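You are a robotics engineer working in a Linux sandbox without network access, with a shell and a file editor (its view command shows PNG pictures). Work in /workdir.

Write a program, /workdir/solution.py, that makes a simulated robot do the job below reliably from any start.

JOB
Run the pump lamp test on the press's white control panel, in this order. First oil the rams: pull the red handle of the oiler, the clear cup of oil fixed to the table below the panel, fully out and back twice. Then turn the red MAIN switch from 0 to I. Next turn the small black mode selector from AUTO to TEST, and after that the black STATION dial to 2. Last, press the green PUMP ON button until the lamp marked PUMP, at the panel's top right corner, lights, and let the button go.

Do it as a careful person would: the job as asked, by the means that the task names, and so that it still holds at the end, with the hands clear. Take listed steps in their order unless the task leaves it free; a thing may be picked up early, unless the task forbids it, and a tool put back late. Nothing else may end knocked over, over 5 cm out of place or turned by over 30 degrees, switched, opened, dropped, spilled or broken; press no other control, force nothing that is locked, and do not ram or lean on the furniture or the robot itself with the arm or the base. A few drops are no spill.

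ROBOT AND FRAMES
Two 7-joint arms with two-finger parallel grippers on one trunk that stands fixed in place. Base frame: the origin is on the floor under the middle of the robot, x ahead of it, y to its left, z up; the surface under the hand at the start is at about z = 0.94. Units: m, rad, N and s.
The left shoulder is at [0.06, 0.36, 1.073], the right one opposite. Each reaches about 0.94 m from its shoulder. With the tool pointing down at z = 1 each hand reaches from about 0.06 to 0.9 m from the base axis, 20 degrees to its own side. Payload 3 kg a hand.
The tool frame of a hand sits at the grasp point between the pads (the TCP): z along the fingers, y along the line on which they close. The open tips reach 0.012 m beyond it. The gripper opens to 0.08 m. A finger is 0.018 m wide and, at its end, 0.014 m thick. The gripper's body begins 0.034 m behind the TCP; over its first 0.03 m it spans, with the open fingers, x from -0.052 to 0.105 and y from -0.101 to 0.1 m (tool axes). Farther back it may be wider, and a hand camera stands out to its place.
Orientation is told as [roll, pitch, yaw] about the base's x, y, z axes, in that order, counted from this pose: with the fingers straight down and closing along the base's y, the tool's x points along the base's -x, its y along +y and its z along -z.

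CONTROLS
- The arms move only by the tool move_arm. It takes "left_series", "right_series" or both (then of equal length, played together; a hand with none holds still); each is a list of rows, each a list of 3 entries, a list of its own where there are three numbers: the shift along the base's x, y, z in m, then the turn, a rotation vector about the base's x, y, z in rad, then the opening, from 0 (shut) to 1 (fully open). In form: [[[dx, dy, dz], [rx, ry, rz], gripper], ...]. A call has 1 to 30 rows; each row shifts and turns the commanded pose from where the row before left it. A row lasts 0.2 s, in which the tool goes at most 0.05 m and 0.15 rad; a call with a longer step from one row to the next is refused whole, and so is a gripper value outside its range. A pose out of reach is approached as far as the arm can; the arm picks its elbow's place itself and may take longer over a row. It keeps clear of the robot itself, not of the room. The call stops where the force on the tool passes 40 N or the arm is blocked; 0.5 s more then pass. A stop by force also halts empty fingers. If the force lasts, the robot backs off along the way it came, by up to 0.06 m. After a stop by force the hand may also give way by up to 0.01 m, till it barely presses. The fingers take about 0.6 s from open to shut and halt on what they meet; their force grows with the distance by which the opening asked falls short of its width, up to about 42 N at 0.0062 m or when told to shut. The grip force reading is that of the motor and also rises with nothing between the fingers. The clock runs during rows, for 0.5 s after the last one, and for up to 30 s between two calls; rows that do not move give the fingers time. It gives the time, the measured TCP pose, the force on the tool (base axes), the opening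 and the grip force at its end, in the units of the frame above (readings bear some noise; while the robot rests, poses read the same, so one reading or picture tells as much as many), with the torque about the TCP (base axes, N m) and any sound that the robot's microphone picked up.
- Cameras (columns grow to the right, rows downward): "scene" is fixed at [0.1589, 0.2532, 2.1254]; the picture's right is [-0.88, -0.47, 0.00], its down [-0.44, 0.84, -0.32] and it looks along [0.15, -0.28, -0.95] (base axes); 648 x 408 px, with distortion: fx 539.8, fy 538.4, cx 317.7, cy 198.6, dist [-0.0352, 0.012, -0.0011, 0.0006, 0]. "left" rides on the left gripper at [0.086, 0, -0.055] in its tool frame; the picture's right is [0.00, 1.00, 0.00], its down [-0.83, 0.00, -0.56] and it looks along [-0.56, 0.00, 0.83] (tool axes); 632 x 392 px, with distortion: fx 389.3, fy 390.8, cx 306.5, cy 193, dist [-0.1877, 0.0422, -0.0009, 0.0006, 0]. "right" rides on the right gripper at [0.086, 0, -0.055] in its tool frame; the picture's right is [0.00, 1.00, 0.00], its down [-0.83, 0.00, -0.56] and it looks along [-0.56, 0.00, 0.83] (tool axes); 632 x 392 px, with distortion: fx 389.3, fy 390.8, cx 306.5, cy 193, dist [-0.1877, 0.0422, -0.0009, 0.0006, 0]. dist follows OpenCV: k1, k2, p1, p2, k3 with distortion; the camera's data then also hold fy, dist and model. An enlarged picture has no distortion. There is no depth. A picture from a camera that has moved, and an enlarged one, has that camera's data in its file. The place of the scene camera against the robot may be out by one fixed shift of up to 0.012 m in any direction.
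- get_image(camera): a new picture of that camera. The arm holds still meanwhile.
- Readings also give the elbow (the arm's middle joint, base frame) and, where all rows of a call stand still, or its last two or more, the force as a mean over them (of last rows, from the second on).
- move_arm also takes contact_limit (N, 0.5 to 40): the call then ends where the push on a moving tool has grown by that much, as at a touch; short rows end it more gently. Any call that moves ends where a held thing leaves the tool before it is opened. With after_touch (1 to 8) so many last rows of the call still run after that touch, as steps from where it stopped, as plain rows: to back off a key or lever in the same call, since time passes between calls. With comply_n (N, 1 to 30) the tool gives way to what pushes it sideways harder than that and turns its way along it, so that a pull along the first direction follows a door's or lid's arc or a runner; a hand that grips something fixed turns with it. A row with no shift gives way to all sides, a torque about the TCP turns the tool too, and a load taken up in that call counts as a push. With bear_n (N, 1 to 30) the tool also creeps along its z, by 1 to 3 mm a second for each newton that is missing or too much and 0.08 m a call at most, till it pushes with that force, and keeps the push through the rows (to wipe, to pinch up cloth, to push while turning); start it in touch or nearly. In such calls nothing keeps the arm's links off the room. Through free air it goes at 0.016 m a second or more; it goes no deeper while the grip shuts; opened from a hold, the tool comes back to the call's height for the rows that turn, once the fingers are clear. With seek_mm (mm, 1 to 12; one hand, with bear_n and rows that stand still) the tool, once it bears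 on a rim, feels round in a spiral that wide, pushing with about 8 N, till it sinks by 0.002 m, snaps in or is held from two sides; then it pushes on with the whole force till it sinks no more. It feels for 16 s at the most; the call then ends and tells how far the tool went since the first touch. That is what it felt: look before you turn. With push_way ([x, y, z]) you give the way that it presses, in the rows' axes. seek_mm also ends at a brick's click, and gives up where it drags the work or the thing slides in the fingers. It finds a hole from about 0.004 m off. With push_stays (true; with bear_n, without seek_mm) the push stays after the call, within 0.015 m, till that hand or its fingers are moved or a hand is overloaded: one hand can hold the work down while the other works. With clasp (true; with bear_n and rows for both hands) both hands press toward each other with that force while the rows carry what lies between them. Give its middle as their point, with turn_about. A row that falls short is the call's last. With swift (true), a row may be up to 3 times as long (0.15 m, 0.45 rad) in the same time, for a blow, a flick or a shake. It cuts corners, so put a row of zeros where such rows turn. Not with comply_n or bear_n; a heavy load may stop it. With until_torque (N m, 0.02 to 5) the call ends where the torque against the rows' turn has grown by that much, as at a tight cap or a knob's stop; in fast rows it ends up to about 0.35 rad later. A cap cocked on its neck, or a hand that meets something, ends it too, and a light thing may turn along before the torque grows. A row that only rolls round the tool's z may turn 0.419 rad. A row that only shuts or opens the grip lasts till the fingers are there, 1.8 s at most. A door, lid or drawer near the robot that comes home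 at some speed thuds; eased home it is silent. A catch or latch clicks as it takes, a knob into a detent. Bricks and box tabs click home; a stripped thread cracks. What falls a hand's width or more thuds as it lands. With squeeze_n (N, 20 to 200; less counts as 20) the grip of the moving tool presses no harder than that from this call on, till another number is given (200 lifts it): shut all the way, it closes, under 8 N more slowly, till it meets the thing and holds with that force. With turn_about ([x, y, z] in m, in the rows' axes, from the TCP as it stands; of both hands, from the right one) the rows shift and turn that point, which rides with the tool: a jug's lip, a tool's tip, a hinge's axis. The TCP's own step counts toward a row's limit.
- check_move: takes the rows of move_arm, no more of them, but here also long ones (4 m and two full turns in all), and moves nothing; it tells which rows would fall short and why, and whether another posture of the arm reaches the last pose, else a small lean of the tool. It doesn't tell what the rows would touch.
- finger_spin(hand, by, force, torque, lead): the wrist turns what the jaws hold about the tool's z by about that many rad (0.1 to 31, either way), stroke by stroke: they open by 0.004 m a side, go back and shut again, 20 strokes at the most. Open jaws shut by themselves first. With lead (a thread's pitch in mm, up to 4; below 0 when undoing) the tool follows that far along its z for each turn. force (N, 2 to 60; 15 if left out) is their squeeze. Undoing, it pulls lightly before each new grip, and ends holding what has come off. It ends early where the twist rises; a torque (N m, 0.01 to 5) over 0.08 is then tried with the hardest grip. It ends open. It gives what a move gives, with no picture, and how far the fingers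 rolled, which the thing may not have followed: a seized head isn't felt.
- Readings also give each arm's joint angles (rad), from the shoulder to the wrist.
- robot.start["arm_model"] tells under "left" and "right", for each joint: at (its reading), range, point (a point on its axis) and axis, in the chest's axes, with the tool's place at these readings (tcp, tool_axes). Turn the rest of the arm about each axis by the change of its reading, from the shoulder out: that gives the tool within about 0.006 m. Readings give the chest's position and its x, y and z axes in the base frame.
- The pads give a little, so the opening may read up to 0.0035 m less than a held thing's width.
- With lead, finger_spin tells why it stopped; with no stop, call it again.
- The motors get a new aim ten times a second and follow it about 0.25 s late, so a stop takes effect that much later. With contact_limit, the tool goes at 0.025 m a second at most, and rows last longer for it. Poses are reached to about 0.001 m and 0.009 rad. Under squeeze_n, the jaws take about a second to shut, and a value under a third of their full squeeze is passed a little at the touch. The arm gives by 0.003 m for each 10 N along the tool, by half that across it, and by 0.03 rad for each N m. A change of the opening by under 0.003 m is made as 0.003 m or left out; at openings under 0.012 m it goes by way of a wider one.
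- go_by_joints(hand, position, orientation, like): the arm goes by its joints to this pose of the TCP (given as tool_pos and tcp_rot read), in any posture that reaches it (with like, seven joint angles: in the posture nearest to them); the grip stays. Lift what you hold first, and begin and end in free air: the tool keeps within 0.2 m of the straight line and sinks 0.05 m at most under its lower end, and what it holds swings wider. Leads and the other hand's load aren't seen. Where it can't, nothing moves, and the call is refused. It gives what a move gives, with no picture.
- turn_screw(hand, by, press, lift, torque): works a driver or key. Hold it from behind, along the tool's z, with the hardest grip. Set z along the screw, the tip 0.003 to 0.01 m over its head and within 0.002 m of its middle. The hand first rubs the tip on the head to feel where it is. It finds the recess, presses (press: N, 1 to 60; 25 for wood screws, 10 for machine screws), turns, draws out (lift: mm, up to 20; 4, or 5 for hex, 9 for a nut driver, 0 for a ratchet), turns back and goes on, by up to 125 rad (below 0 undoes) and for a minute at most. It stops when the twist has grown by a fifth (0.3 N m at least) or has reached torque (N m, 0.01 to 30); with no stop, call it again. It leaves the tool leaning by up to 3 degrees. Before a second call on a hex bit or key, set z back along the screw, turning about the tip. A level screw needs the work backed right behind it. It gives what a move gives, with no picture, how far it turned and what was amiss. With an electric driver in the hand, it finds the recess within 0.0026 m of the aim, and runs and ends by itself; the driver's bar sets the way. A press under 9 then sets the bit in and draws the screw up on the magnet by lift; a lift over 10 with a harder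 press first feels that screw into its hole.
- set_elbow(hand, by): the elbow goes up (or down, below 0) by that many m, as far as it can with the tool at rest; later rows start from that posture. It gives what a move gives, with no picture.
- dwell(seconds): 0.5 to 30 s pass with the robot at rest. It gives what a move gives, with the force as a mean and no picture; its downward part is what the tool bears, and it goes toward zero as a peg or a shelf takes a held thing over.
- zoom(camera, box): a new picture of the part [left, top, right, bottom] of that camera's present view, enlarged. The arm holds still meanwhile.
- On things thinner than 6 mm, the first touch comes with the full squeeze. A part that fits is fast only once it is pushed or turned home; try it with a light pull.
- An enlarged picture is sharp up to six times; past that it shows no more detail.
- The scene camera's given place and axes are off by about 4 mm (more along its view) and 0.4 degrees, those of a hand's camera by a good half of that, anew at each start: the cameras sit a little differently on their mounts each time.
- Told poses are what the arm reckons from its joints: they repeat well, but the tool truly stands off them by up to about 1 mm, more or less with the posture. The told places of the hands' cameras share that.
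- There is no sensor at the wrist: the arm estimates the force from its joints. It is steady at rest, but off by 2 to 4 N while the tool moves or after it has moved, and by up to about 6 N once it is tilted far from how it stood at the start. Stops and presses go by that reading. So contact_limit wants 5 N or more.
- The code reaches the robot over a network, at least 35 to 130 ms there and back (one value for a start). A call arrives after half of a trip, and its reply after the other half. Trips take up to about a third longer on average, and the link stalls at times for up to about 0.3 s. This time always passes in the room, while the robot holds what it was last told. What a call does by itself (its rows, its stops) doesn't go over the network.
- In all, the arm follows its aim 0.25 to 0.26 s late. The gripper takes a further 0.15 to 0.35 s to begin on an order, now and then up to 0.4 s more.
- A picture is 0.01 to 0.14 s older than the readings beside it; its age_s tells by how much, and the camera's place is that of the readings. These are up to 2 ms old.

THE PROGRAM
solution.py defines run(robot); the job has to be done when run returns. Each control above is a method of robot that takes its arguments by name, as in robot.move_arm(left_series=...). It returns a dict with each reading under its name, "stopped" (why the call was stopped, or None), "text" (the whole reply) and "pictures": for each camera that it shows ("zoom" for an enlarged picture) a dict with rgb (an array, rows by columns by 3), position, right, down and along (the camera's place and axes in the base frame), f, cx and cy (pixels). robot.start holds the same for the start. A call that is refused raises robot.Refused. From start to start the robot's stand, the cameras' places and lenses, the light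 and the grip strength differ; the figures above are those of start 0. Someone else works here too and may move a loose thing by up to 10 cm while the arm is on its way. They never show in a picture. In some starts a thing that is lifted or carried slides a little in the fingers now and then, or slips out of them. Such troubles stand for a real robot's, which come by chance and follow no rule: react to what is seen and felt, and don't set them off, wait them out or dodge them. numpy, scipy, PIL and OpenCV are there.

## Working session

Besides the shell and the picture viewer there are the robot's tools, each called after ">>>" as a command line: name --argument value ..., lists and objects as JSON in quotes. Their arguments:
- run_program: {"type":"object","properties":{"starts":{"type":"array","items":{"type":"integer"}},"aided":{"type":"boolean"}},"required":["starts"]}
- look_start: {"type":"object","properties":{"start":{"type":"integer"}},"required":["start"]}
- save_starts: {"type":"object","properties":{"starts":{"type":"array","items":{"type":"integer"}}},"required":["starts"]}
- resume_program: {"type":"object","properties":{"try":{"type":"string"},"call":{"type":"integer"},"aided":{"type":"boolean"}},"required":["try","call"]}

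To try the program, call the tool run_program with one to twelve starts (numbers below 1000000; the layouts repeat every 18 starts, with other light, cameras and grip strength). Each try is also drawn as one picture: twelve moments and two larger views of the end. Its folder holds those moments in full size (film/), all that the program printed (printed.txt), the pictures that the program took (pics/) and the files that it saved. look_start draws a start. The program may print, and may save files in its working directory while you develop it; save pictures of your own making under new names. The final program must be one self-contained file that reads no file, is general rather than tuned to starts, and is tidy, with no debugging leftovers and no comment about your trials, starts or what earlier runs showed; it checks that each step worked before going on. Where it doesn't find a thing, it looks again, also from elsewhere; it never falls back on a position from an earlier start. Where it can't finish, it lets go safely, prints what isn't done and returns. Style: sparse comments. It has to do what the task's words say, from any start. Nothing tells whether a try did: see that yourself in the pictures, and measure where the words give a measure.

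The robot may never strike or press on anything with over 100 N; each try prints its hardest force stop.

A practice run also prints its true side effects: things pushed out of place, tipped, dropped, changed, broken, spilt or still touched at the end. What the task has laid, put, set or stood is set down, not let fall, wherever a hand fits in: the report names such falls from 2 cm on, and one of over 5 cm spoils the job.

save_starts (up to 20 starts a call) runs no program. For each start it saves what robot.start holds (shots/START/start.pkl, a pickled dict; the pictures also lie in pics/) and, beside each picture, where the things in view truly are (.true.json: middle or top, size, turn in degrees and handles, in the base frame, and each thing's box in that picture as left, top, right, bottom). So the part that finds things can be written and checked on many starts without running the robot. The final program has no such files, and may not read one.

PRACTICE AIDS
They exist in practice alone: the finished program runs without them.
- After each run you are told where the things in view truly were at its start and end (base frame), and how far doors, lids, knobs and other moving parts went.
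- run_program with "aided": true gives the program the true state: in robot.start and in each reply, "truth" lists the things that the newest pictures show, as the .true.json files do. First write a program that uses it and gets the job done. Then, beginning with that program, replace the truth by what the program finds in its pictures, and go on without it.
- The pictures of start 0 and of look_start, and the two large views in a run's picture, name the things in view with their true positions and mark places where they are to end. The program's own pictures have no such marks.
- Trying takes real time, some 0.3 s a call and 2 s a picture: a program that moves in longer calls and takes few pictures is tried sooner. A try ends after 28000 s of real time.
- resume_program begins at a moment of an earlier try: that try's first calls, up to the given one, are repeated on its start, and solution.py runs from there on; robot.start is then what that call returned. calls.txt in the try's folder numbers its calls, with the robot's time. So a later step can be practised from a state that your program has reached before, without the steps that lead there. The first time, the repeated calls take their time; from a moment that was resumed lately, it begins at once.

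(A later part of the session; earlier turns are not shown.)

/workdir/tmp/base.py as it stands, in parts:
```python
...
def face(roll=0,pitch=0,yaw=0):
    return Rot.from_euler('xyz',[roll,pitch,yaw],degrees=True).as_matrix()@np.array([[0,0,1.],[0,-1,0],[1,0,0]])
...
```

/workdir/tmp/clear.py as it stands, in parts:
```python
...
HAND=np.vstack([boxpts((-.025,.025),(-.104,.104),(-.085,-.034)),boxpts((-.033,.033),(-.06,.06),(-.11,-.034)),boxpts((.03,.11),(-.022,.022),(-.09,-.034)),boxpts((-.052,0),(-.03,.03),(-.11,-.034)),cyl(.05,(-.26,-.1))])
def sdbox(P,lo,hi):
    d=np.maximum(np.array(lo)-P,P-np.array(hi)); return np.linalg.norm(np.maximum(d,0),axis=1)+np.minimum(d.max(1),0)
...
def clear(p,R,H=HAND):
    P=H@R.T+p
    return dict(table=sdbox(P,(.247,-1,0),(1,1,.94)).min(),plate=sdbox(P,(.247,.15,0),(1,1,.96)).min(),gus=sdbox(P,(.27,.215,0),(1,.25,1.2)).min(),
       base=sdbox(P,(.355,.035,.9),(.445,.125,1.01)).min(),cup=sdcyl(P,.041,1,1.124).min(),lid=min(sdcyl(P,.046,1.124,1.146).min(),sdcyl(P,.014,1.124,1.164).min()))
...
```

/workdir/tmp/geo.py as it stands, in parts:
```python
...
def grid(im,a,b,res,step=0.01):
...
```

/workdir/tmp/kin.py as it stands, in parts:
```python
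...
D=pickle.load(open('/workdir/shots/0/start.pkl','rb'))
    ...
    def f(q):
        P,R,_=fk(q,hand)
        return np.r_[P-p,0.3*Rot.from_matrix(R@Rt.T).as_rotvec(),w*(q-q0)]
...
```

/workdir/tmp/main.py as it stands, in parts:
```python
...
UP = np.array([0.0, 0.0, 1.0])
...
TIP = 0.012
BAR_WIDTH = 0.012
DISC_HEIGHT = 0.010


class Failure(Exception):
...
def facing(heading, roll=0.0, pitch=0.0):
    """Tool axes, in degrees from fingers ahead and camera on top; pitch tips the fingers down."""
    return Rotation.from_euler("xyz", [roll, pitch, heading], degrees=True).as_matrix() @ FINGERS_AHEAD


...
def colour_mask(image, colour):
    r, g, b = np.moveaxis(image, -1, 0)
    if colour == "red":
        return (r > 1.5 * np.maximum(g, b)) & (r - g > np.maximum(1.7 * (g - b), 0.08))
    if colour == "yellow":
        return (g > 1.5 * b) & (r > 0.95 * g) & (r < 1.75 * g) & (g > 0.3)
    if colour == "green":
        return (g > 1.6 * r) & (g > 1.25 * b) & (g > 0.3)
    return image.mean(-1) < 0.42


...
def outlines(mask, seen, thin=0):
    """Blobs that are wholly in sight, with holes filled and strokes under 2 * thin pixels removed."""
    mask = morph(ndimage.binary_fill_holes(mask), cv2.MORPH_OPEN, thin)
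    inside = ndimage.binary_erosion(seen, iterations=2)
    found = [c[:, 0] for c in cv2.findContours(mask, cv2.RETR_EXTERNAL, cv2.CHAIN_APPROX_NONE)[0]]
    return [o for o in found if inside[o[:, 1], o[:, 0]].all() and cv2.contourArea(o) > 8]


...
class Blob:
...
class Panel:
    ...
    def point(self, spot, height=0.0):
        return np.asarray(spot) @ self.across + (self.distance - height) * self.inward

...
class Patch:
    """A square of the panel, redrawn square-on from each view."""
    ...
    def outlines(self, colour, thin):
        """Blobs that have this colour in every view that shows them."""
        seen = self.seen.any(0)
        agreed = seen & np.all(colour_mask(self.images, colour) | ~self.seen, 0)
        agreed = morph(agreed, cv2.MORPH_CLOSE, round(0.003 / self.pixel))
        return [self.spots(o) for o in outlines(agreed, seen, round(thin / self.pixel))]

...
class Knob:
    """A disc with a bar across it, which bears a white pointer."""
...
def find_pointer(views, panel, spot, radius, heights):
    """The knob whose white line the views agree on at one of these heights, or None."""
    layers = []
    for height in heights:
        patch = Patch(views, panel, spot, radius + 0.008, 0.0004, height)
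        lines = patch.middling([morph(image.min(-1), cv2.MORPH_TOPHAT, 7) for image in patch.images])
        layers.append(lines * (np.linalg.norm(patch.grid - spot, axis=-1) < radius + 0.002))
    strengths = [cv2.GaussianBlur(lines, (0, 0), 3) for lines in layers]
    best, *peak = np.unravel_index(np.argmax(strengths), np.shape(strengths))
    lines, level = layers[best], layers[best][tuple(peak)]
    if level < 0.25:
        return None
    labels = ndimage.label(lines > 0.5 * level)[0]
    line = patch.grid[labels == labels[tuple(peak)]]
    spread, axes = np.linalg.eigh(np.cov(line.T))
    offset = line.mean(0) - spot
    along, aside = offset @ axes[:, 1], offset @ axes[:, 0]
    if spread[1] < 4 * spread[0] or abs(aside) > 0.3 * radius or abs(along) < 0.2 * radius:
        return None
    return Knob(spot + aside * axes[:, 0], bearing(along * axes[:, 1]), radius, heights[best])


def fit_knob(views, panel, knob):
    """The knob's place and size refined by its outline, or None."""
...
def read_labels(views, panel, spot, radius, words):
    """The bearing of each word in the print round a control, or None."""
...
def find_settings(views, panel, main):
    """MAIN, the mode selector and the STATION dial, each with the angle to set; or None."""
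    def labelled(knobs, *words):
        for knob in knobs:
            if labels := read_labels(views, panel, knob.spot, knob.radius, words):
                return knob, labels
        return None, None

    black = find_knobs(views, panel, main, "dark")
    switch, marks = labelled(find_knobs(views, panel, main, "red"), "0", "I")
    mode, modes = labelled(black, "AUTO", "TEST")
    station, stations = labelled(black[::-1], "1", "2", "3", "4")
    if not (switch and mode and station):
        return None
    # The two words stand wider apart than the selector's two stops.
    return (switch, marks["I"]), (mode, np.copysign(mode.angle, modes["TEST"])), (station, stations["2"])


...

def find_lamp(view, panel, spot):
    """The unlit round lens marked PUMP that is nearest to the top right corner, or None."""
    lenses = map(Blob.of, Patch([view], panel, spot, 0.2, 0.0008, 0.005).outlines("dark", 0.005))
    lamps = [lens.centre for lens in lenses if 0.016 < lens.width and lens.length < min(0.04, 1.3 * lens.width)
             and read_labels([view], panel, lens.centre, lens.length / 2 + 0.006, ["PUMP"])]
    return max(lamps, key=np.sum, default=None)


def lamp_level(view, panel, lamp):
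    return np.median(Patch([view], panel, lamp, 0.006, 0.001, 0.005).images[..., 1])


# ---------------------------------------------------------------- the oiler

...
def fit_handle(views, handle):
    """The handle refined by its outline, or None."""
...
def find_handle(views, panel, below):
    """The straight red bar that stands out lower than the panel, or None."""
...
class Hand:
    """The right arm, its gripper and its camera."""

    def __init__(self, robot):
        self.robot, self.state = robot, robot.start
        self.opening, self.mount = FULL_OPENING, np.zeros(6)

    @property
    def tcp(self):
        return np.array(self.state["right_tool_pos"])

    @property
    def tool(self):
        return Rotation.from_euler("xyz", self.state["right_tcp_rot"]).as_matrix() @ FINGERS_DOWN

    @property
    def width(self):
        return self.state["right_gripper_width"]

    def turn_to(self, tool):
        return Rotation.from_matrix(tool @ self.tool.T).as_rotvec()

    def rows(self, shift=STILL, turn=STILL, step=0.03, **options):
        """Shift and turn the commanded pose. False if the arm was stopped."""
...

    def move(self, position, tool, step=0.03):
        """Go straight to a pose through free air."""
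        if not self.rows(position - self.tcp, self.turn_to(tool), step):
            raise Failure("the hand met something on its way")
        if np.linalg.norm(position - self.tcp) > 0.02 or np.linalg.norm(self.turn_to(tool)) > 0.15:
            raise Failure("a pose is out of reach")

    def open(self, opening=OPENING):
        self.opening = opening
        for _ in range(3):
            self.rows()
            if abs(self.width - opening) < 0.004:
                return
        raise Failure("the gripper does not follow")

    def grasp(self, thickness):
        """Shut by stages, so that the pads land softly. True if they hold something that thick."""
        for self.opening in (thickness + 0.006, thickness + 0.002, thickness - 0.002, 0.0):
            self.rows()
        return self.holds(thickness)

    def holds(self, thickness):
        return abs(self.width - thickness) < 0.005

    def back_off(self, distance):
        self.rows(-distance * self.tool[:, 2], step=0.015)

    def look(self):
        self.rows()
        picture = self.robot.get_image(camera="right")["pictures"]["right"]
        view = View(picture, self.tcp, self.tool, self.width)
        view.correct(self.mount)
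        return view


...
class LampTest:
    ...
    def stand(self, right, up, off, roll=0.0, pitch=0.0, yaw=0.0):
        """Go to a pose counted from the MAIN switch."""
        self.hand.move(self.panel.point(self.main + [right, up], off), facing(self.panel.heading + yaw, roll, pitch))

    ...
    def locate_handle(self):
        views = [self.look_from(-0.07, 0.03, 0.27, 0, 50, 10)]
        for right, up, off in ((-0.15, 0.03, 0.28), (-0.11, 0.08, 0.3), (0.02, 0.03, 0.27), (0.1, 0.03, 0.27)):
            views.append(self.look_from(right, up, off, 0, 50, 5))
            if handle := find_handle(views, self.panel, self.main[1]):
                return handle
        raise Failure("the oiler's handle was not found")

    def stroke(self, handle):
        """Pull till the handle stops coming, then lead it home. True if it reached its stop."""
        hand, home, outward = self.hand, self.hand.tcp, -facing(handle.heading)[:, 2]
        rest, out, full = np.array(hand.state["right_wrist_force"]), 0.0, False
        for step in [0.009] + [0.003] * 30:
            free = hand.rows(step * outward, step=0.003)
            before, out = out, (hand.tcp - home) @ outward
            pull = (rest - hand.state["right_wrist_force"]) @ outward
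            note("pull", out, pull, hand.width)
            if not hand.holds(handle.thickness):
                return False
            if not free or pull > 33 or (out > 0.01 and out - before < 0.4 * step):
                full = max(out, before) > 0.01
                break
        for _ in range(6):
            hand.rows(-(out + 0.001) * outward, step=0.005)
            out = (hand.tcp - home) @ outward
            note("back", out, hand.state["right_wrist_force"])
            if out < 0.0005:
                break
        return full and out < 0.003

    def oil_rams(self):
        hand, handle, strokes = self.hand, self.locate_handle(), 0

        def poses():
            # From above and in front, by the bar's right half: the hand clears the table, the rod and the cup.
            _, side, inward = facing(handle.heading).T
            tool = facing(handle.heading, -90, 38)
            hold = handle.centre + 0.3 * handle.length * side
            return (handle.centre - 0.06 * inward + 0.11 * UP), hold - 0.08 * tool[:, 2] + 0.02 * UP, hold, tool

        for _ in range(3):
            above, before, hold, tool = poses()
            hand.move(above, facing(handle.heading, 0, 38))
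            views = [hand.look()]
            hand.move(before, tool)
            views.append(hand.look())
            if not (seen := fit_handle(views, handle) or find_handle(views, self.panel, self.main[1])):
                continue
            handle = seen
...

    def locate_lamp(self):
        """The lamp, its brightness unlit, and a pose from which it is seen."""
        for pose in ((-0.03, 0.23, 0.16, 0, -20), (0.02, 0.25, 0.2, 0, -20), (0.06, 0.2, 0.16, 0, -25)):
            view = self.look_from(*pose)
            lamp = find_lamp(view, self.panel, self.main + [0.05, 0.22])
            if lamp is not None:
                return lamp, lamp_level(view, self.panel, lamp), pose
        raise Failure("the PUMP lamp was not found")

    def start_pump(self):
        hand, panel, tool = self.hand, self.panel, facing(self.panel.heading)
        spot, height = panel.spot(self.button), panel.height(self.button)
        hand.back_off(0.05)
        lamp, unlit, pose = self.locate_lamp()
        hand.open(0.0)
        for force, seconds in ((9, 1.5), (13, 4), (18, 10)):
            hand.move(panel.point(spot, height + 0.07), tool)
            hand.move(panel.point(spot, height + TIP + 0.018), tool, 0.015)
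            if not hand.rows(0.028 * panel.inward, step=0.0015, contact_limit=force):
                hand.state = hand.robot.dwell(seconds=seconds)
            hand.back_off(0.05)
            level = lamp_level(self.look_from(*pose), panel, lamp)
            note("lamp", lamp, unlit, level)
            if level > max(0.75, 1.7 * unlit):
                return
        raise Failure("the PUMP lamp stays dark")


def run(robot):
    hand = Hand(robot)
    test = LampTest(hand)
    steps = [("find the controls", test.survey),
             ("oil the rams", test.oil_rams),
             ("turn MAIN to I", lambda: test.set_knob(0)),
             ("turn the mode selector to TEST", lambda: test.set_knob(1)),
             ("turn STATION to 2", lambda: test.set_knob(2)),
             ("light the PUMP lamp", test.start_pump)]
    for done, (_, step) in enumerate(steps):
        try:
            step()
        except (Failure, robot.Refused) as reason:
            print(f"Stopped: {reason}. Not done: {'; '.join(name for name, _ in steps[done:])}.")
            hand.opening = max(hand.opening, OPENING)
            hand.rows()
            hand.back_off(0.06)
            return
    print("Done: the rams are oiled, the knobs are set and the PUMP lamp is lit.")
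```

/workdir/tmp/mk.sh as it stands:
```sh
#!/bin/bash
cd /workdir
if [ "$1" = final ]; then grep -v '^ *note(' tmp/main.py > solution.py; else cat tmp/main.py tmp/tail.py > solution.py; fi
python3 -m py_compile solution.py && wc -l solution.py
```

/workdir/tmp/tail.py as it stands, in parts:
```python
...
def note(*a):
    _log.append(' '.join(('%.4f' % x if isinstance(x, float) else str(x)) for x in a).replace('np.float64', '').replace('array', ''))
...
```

View /workdir/tmp/o1.png

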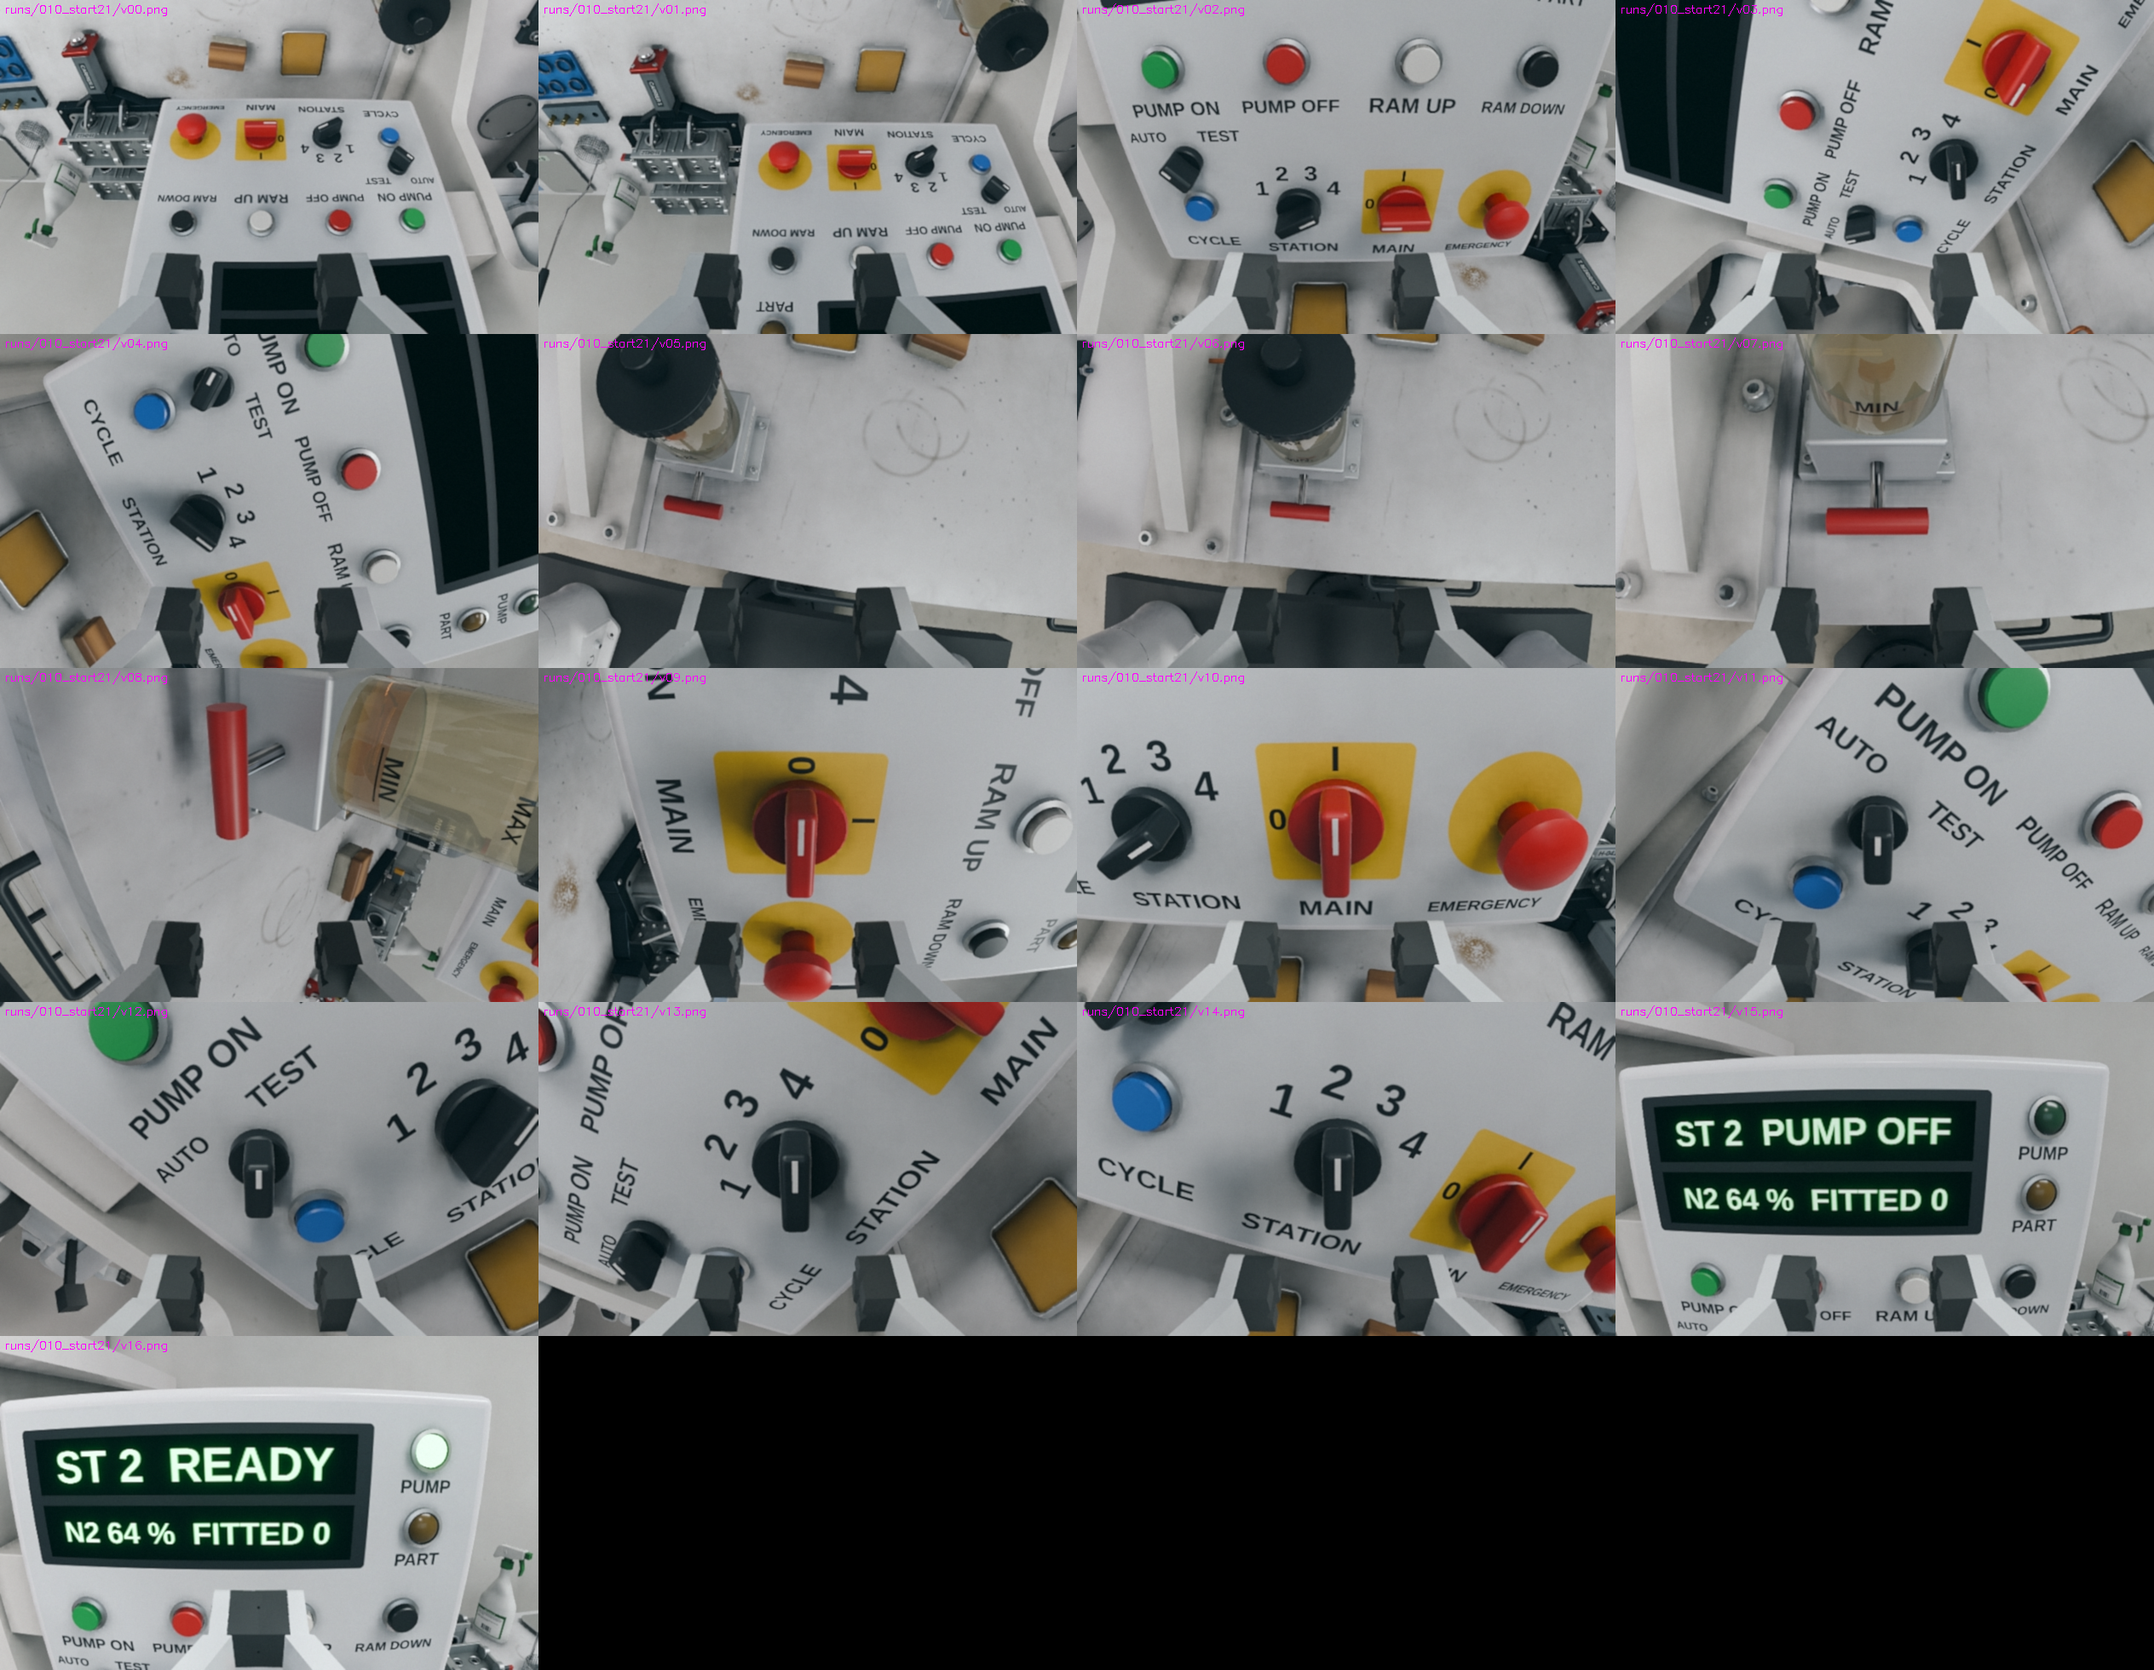

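```bash
cd /workdir/tmp; cat clear.py; sed -n 1,40p kin.py; sed -n '/^class Hand/,$p' main.py | head -5; ls ../runs/010_start21/film | head -20
```

```text
import numpy as np
from kin import *
def boxpts(x,y,z,n=7):
    return np.array(np.meshgrid(np.linspace(*x,n),np.linspace(*y,2*n+1),np.linspace(*z,n))).reshape(3,-1).T
def cyl(r,z):
    a=np.linspace(0,6.28,24); return np.array([[r*np.cos(t),r*np.sin(t),zz] for t in a for zz in np.linspace(*z,6)])
HAND=np.vstack([boxpts((-.025,.025),(-.104,.104),(-.085,-.034)),boxpts((-.033,.033),(-.06,.06),(-.11,-.034)),boxpts((.03,.11),(-.022,.022),(-.09,-.034)),boxpts((-.052,0),(-.03,.03),(-.11,-.034)),cyl(.05,(-.26,-.1))])
def sdbox(P,lo,hi):
    d=np.maximum(np.array(lo)-P,P-np.array(hi)); return np.linalg.norm(np.maximum(d,0),axis=1)+np.minimum(d.max(1),0)
def sdcyl(P,r,z0,z1):
    d=np.c_[np.hypot(P[:,0]-.4,P[:,1]-.08)-r,np.maximum(z0-P[:,2],P[:,2]-z1)]; return np.linalg.norm(np.maximum(d,0),axis=1)+np.minimum(d.max(1),0)
def clear(p,R,H=HAND):
    P=H@R.T+p
    return dict(table=sdbox(P,(.247,-1,0),(1,1,.94)).min(),plate=sdbox(P,(.247,.15,0),(1,1,.96)).min(),gus=sdbox(P,(.27,.215,0),(1,.25,1.2)).min(),
       base=sdbox(P,(.355,.035,.9),(.445,.125,1.01)).min(),cup=sdcyl(P,.041,1,1.124).min(),lid=min(sdcyl(P,.046,1.124,1.146).min(),sdcyl(P,.014,1.124,1.164).min()))
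def grasp(pitch,tilt,side):
    return face(0,pitch,0)@Rot.from_euler('z',side*90,degrees=True).as_matrix()@Rot.from_euler('y',side*-tilt,degrees=True).as_matrix()
if __name__=='__main__':
  np.set_printoptions(precision=2,suppress=True,linewidth=200)
  for side in (1,-1):
    for tilt in (0,15,30,45,60,75):
        best=[]
        for pitch in range(10,95,5):
            R=grasp(pitch,tilt,side)
            if R[1,2]<-0.01: R=grasp(pitch,-tilt,side)
            p=np.array([.315,.08-.02,.985])
            c=clear(p,R); best.append((min(c.values()),pitch,R,c))
        m,pitch,R,c=max(best,key=lambda b:b[0])
        q,e=ik(p,R,np.array([.9,-.1,.4,2.45,-1.3,1.,-.9+side*1.5]))
        print(side,tilt,pitch,'%.3f'%m,{k:round(v,3) for k,v in c.items()},'z',R[:,2],'x',R[:,0],q,'%.4f'%e,fk(q)[2][5])
import pickle,numpy as np
from scipy.spatial.transform import Rotation as Rot
from scipy.optimize import least_squares
D=pickle.load(open('/workdir/shots/0/start.pkl','rb'))
CH=np.array([0,0,1.073])
def fk(q,hand='right'):
    m=D['arm_model'][hand]
    R=np.eye(3);t=np.zeros(3);pts=[]
    for i in range(7):
        p=np.array(m['point'][i]);a=np.array(m['axis'][i]);a=a/np.linalg.norm(a)
        pts.append(R@p+t+CH)
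        Ri=Rot.from_rotvec(a*(q[i]-m['at'][i])).as_matrix()
        t=R@(p-Ri@p)+t;R=R@Ri
    return R@np.array(m['tcp'])+t+CH, R@np.array(m['tool_axes']).T, np.array(pts)
def ik(p,Rt,q0,hand='right',w=0.003):
    rg=np.array(D['arm_model'][hand]['range'])
    q0=np.clip(q0,rg[:,0]+.02,rg[:,1]-.02)
    def f(q):
        P,R,_=fk(q,hand)
        return np.r_[P-p,0.3*Rot.from_matrix(R@Rt.T).as_rotvec(),w*(q-q0)]
    r=least_squares(f,q0,bounds=(rg[:,0]+.01,rg[:,1]-.01))
    return r.x,np.linalg.norm(r.fun[:6])
R0=np.diag([-1.,1,-1])
def face(roll=0,pitch=0,yaw=0):
    # tool z along +x, camera up; roll about tool z; pitch down positive
    B=np.array([[0,0,1.],[0,-1,0],[1,0,0]])
    return Rot.from_euler('z',yaw,degrees=True).as_matrix()@Rot.from_euler('y',pitch,degrees=True).as_matrix()@Rot.from_euler('x',roll,degrees=True).as_matrix()@B
if __name__=='__main__':
    np.set_printoptions(precision=2,suppress=True,linewidth=200)
    rg=np.array(D['arm_model']['right']['range'])
    rs=np.random.RandomState(0)
    for name,p,R in [('main',[.528,-.116,1.216],face(0)),('main180',[.528,-.116,1.216],face(180)),('mode',[.528,.067,1.265],face(0)),('oil',[.315,.08,.985],face(0,50)),('oil180',[.315,.08,.985],face(180,50))]:
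        print(name)
        sols=[]
        for k in range(40):
            q,e=ik(np.array(p),R,rs.uniform(rg[:,0],rg[:,1]))
            if e<2e-3:
                pts=fk(q)[2]; sols.append((np.min(np.minimum(q-rg[:,0],rg[:,1]-q)),q,pts[3],pts[5]))
        sols.sort(key=lambda s:-s[0])
        for s in sols[:14]: print('  %.2f'%s[0],*s[1:])
class Handle:
    """A level red bar; heading is the way in which its rod goes into the oiler."""
    centre: np.ndarray
    heading: float
    length: float
00_0s.png
01_17s.png
02_30s.png
03_52s.png
04_63s.png
05_79s.png
06_89s.png
07_105s.png
08_118s.png
09_141s.png
10_160s.png
11_185s.png
```

```bash
cd /workdir/tmp; cat > cl2.py <<'E'
import re,sys
from clear import *
from scipy.spatial.transform import Slerp
np.set_printoptions(precision=3,suppress=True,linewidth=200)
L=[]
for line in open(sys.argv[1]):
    if not line.startswith('  . t'): continue
    b=re.findall(r'\[([^\]]*)\]',line); f=lambda s:np.array([float(x) for x in s.replace(',',' ').split()])
    L.append((line.split()[2],f(b[0]),face(*f(b[1])),f(b[4])))
dy=float(sys.argv[2]) if len(sys.argv)>2 else 0
def cl(p,R):
    p=p+[0,dy,0]
    c=clear(p,R); P=HAND@R.T+p
    c['panel']=sdbox(P,(.55,-.27,1.16),(.7,.125,1.53)).min(); c['estop']=sdbox(P,(.505,-.227,1.196),(.55,-.187,1.236)).min()
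    return c
for (t0,p0,R0_,q0),(t,p,R,q) in zip(L,L[1:]):
    if np.linalg.norm(p-p0)<0.004 and np.abs(R-R0_).max()<0.05: continue
    s=Slerp([0,1],Rot.from_matrix([R0_,R]))
    cs=[cl(p0+(p-p0)*u,s(u).as_matrix()) for u in np.linspace(0,1,12)]
    m={k:min(c[k] for c in cs) for k in cs[0]}
    print(t,p,{k:round(float(v),3) for k,v in m.items() if v<0.04})
print(np.array(D['arm_model']['right']['range']).T, np.min([l[3] for l in L],0), np.max([l[3] for l in L],0))
E
python3 cl2.py ../runs/010_start21/log.txt
```

```text
3.1 [ 0.297 -0.118  1.49 ] {}
5.5 [ 0.286 -0.187  1.45 ] {}
11.8 [ 0.328 -0.147  1.408] {}
15.0 [ 0.328 -0.116  1.368] {}
17.1 [ 0.349 -0.058  1.338] {}
19.1 [ 0.379 -0.058  1.327] {}
23.2 [ 0.38  -0.077  1.297] {}
29.7 [0.38  0.001 1.288] {}
40.3 [ 0.279 -0.045  1.248] {}
42.7 [0.269 0.035 1.247] {}
45.8 [0.255 0.081 1.092] {'gus': 0.04}
50.5 [0.252 0.061 1.052] {}
52.9 [0.279 0.061 1.012] {'lid': 0.039}
54.8 [0.315 0.061 0.985] {'table': 0.008, 'plate': 0.029, 'cup': 0.008, 'lid': 0.03}
61.1 [0.309 0.061 0.985] {'table': 0.008, 'plate': 0.028, 'cup': 0.007, 'lid': 0.03}
76.4 [0.306 0.061 0.985] {'table': 0.015, 'plate': 0.028, 'cup': 0.017, 'lid': 0.036}
77.6 [0.315 0.061 0.985] {'table': 0.008, 'plate': 0.028, 'cup': 0.008, 'lid': 0.03}
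78.8 [0.308 0.061 0.985] {'table': 0.008, 'plate': 0.028, 'cup': 0.008, 'lid': 0.03}
93.1 [0.307 0.061 0.985] {'table': 0.014, 'plate': 0.028, 'cup': 0.015, 'lid': 0.035}
94.1 [0.314 0.061 0.985] {'table': 0.009, 'plate': 0.028, 'cup': 0.009, 'lid': 0.031}
98.4 [0.278 0.06  1.012] {'table': 0.008, 'plate': 0.028, 'cup': 0.008, 'lid': 0.03}
99.3 [0.252 0.062 1.053] {}
101.6 [ 0.28  -0.055  1.237] {}
104.0 [ 0.428 -0.116  1.215] {}
105.0 [ 0.47  -0.116  1.215] {}
108.3 [ 0.497 -0.115  1.215] {}
109.7 [ 0.521 -0.115  1.214] {'estop': 0.027}
118.3 [ 0.521 -0.116  1.216] {'estop': 0.018}
121.4 [ 0.481 -0.115  1.214] {'estop': 0.018}
122.4 [ 0.471 -0.116  1.215] {}
125.5 [0.429 0.067 1.264] {'lid': 0.014}
126.5 [0.471 0.067 1.264] {'lid': 0.032}
129.5 [0.497 0.067 1.264] {'lid': 0.032}
130.9 [0.521 0.067 1.265] {'lid': 0.033}
139.4 [0.521 0.067 1.265] {'lid': 0.037}
141.8 [0.481 0.066 1.264] {}
142.8 [0.471 0.067 1.264] {}
145.4 [ 0.428 -0.024  1.215] {'lid': 0.028}
146.4 [ 0.472 -0.025  1.215] {'lid': 0.033}
149.3 [ 0.497 -0.024  1.215] {'lid': 0.033}
150.9 [ 0.522 -0.024  1.215] {'lid': 0.033}
159.8 [ 0.522 -0.025  1.215] {'cup': 0.032, 'lid': 0.01}
162.4 [ 0.482 -0.024  1.216] {'cup': 0.032, 'lid': 0.0}
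163.6 [ 0.471 -0.024  1.215] {'cup': 0.031, 'lid': -0.001}
166.2 [ 0.421 -0.024  1.215] {'cup': 0.03, 'lid': -0.002}
168.6 [ 0.388 -0.084  1.448] {'cup': 0.031, 'lid': 0.004}
173.4 [0.472 0.067 1.346] {}
174.7 [0.512 0.067 1.344] {}
178.5 [0.53  0.067 1.344] {}
182.0 [0.481 0.067 1.344] {}
184.0 [ 0.39  -0.086  1.447] {}
[[-2.862 -1.728 -2.862  0.105 -2.862 -0.576 -3.648]
 [ 2.862  1.728  2.862  3.037  2.862  3.124  2.077]] [ 0.65 -0.91 -0.37  1.21 -2.2   0.84 -2.64] [ 1.48 -0.06  0.18  2.76  0.02  2.22  0.74]
```

```bash
cd /workdir/tmp; python3 - <<'E'
s=open('main.py').read()
s=s.replace('''    return image.mean(-1) < 0.42
''','''    return (image.mean(-1) < 0.42) & (r < g + 0.15)
''')
s=s.replace('''    line = patch.grid[labels == labels[tuple(peak)]]
    spread, axes''','''    line = patch.grid[labels == labels[tuple(peak)]]
    if len(line) < 30:
        return None
    spread, axes''')
s=s.replace('''    return Knob(spot + aside''','''    note("line", level, len(line), spread[1] / spread[0], aside / radius, along / radius)
    return Knob(spot + aside''')
a=s.index("def find_lamp"); b=s.index("def lamp_level")
s=s[:a]+'''def find_lamp(view, panel, spot):
    """The unlit round lens over the word PUMP that is nearest to the top right corner, or None."""
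    lamps = []
    for lens in map(Blob.of, Patch([view], panel, spot, 0.2, 0.0008, LENS_HEIGHT).outlines("dark", 0.005)):
        if 0.014 < lens.width and lens.length < min(0.04, 1.5 * lens.width):
            note("lens", lens)
            label = read_labels([view], panel, lens.centre, lens.length / 2 + 0.006, ["PUMP"])
            if label and abs(label["PUMP"]) > 150:
                lamps.append(lens.centre)
    return max(lamps, key=np.sum, default=None)


'''+s[b:]
s=s.replace("lamp, 0.006, 0.001, 0.005)","lamp, 0.006, 0.001, LENS_HEIGHT)")
s=s.replace("DISC_HEIGHT = 0.010\n","DISC_HEIGHT = 0.010\nLENS_HEIGHT = 0.005\n")
s=s.replace('''    length: float
    thickness: float

''','''    length: float
    thickness: float

    @property
    def inward(self):
        return facing(self.heading)[:, 2]

    def grip(self, short_by, rise=0.0):
        """A pose at the bar's right half, slanted so that the hand clears the table, the rod and the cup."""
        tool = facing(self.heading, -90, 38)
        place = self.centre + 0.3 * self.length * np.cross(self.inward, UP)
        return place - short_by * tool[:, 2] + rise * UP, tool

''')
a=s.index("    def move(self"); b=s.index("    def open(self")
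s=s[:a]+'''    def move(self, position, tool):
        """Go straight to a pose through free air."""
        if not self.rows(position - self.tcp, self.turn_to(tool)):
            raise Failure("the hand met something on its way")
        if np.linalg.norm(position - self.tcp) > 0.02 or np.linalg.norm(self.turn_to(tool)) > 0.15:
            raise Failure("a pose is out of reach")

    def approach(self, position, tool):
        """Ease up to a pose. False if the hand touches something or falls short."""
        free = self.rows(position - self.tcp, self.turn_to(tool), 0.005, contact_limit=15)
        return free and np.linalg.norm(position - self.tcp) < 0.003

'''+s[b:]
s=s.replace('''    def turn_to(self, tool):''','''    @property
    def force(self):
        return np.array(self.state["right_wrist_force"])

    def turn_to(self, tool):''')
a=s.index("    def stroke(self"); b=s.index("    def locate_lamp")
s=s[:a]+'''    def stroke(self, handle):
        """Pull till the handle stops coming, then lead it home. True if it went all the way and back."""
        hand, home, rest = self.hand, self.hand.tcp, self.hand.force
        out = pull = 0.0
        for step in [0.009] + [0.003] * 30:
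            free = hand.rows(-step * handle.inward, step=0.003)
            out_before, out = out, (home - hand.tcp) @ handle.inward
            pull_before, pull = pull, (hand.force - rest) @ handle.inward
            note("pull", out, pull, hand.width)
            if not hand.holds(handle.thickness):
                return False
            at_stop = out - out_before < 0.4 * step and (pull > pull_before + 2.5 or not free) and out_before > 0.01
            if at_stop or pull > 35:
                break
        # The arm yields to the spring, so it takes several goes to come home.
        for _ in range(6):
            hand.rows((out + 0.001) * handle.inward, step=0.005)
            out = (home - hand.tcp) @ handle.inward
            note("back", out, hand.force)
            if out < 0.0005:
                break
        return at_stop and out < 0.003

    def oil_rams(self):
        hand, handle, strokes = self.hand, self.locate_handle(), 0
        for _ in range(3):
            hand.move(handle.centre - 0.06 * handle.inward + 0.11 * UP, facing(handle.heading, 0, 38))
            views = [hand.look()]
            hand.move(*handle.grip(0.08, 0.02))
            views.append(hand.look())
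            if not (seen := fit_handle(views, handle) or find_handle(views, self.panel, self.main[1])):
                continue
            handle = seen
            hand.move(*handle.grip(0.04))
            if hand.approach(*handle.grip(0.001)) and hand.grasp(handle.thickness):
                while strokes < 2 and self.stroke(handle):
                    strokes += 1
            hand.open()
            hand.back_off(0.04)
            hand.move(*handle.grip(0.08, 0.02))
            if strokes == 2:
                self.stand(-0.06, 0.02, 0.27, -45, 30, 10)
                return
        raise Failure(f"the oiler made {strokes} of its 2 strokes")

    def face(self, knob, gap, roll, rise=0.0):
        """A pose with the TCP this far in front of a knob."""
        return self.panel.point(knob.spot + [0, rise], knob.height + gap), facing(self.panel.heading, roll)

    def read_pointer(self, knob):
        for gap, roll, rise in ((0.048, 0, 0.01), (0.07, 0, 0.01), (0.05, 25, 0.01)):
            self.hand.move(*self.face(knob, gap, roll, rise))
            if seen := find_pointer([self.hand.look()], self.panel, knob.spot, knob.radius, [knob.height]):
                note("pointer", seen)
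                return seen.angle
        raise Failure("a knob's pointer is not to be seen")

    def twist(self, knob, start, target):
        hand, axis = self.hand, self.panel.inward
        hand.move(*self.face(knob, TIP + 0.008, start))
        if hand.approach(*self.face(knob, -0.002, start)) and hand.grasp(BAR_WIDTH):
            for _ in range(3):
                left = hand.turn_to(facing(self.panel.heading, target)) @ axis
                if abs(left) < 0.06 or hand.rows(turn=left * axis, until_torque=1.0):
                    break
        hand.open()
        hand.back_off(TIP + 0.006)

    def set_knob(self, name):
        knob, target = self.settings[name]
        self.hand.move(*self.face(knob, 0.08, knob.angle, 0.04))
        self.hand.move(*self.face(knob, 0.048, knob.angle))
        knob = fit_knob(self.views + [self.hand.look()], self.panel, knob) or knob
        angle = knob.angle
        for _ in range(3):
            self.twist(knob, angle, target)
            angle = self.read_pointer(knob)
            if abs(angle - target) < 5:
                return
        raise Failure(f"the {name} knob stays {abs(angle - target):.0f} degrees from its mark")

'''+s[b:]
s=s.replace('''        hand.back_off(0.05)
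        lamp, unlit''','''        lamp, unlit''')
s=s.replace("hand.move(panel.point(spot, height + TIP + 0.018), tool, 0.015)","hand.move(panel.point(spot, height + TIP + 0.018), tool)")
s=s.replace('''    return (switch, marks["I"]), (mode, np.copysign(mode.angle, modes["TEST"])), (station, stations["2"])''','''    return {"MAIN": (switch, marks["I"]),
            "mode": (mode, np.copysign(mode.angle, modes["TEST"])),
            "STATION": (station, stations["2"])}''')
s=s.replace("set_knob(0)",'set_knob("MAIN")').replace("set_knob(1)",'set_knob("mode")').replace("set_knob(2)",'set_knob("STATION")')
s=s.replace("except (Failure, robot.Refused) as reason","except Exception as reason")
open('main.py','w').write(s)
E
./mk.sh
cat > sm.py <<'E'
import sys,re,glob
import numpy as np
for d in sys.argv[1:]:
    L=open(d+'/log.txt').read().split('\n')
    print('==',d, open(d+'/printed.txt').read().strip()[-200:])
    F=[];out=[]
    for i,l in enumerate(L):
        if l.startswith('  . t'):
            b=re.findall(r'\[([^\]]*)\]',l); F.append((np.linalg.norm(eval(b[2])),l.split()[2]))
            if ('STOP' in l and 'changed by as much' not in l) or 'reach' in l: out.append('!!'+l[:70]+l[l.index(' q '):][:330])
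        elif l.startswith('pull'):
            if not L[i+2].startswith('pull'): out.append('pull '+L[i-2][5:]+' | '+l[5:]+' g'+L[i-1].split(' g ')[1][:4])
        elif l.startswith('panel'): out.append(l)
        elif l.startswith(('calib','handle','lamp ')): out.append(l)
        elif l.startswith('knob') and l.endswith('4'): out.append(l)
    lab=[min(map(float,re.findall(r'\[([^\]]*)\]',l)[-2].split())) for l in L if l.startswith('labels')]
    ln=np.array([list(map(float,l.split()[1:])) for l in L if l.startswith('line')])
    pt=[round(float(re.search(r'angle=\(([^)]*)',l)[1]),1) for l in L if l.startswith('pointer')]
    print('  '+'\n  '.join(out)); print('  labels',np.round(lab,2),'pointer',pt,'views',sum(l.startswith('view') for l in L),'Fmax %.0f at %s'%max(F))
    if len(ln): print('  line min',np.abs(ln).min(0).round(2),'max',np.abs(ln).max(0).round(2))
E
```

```text
823 solution.py
```

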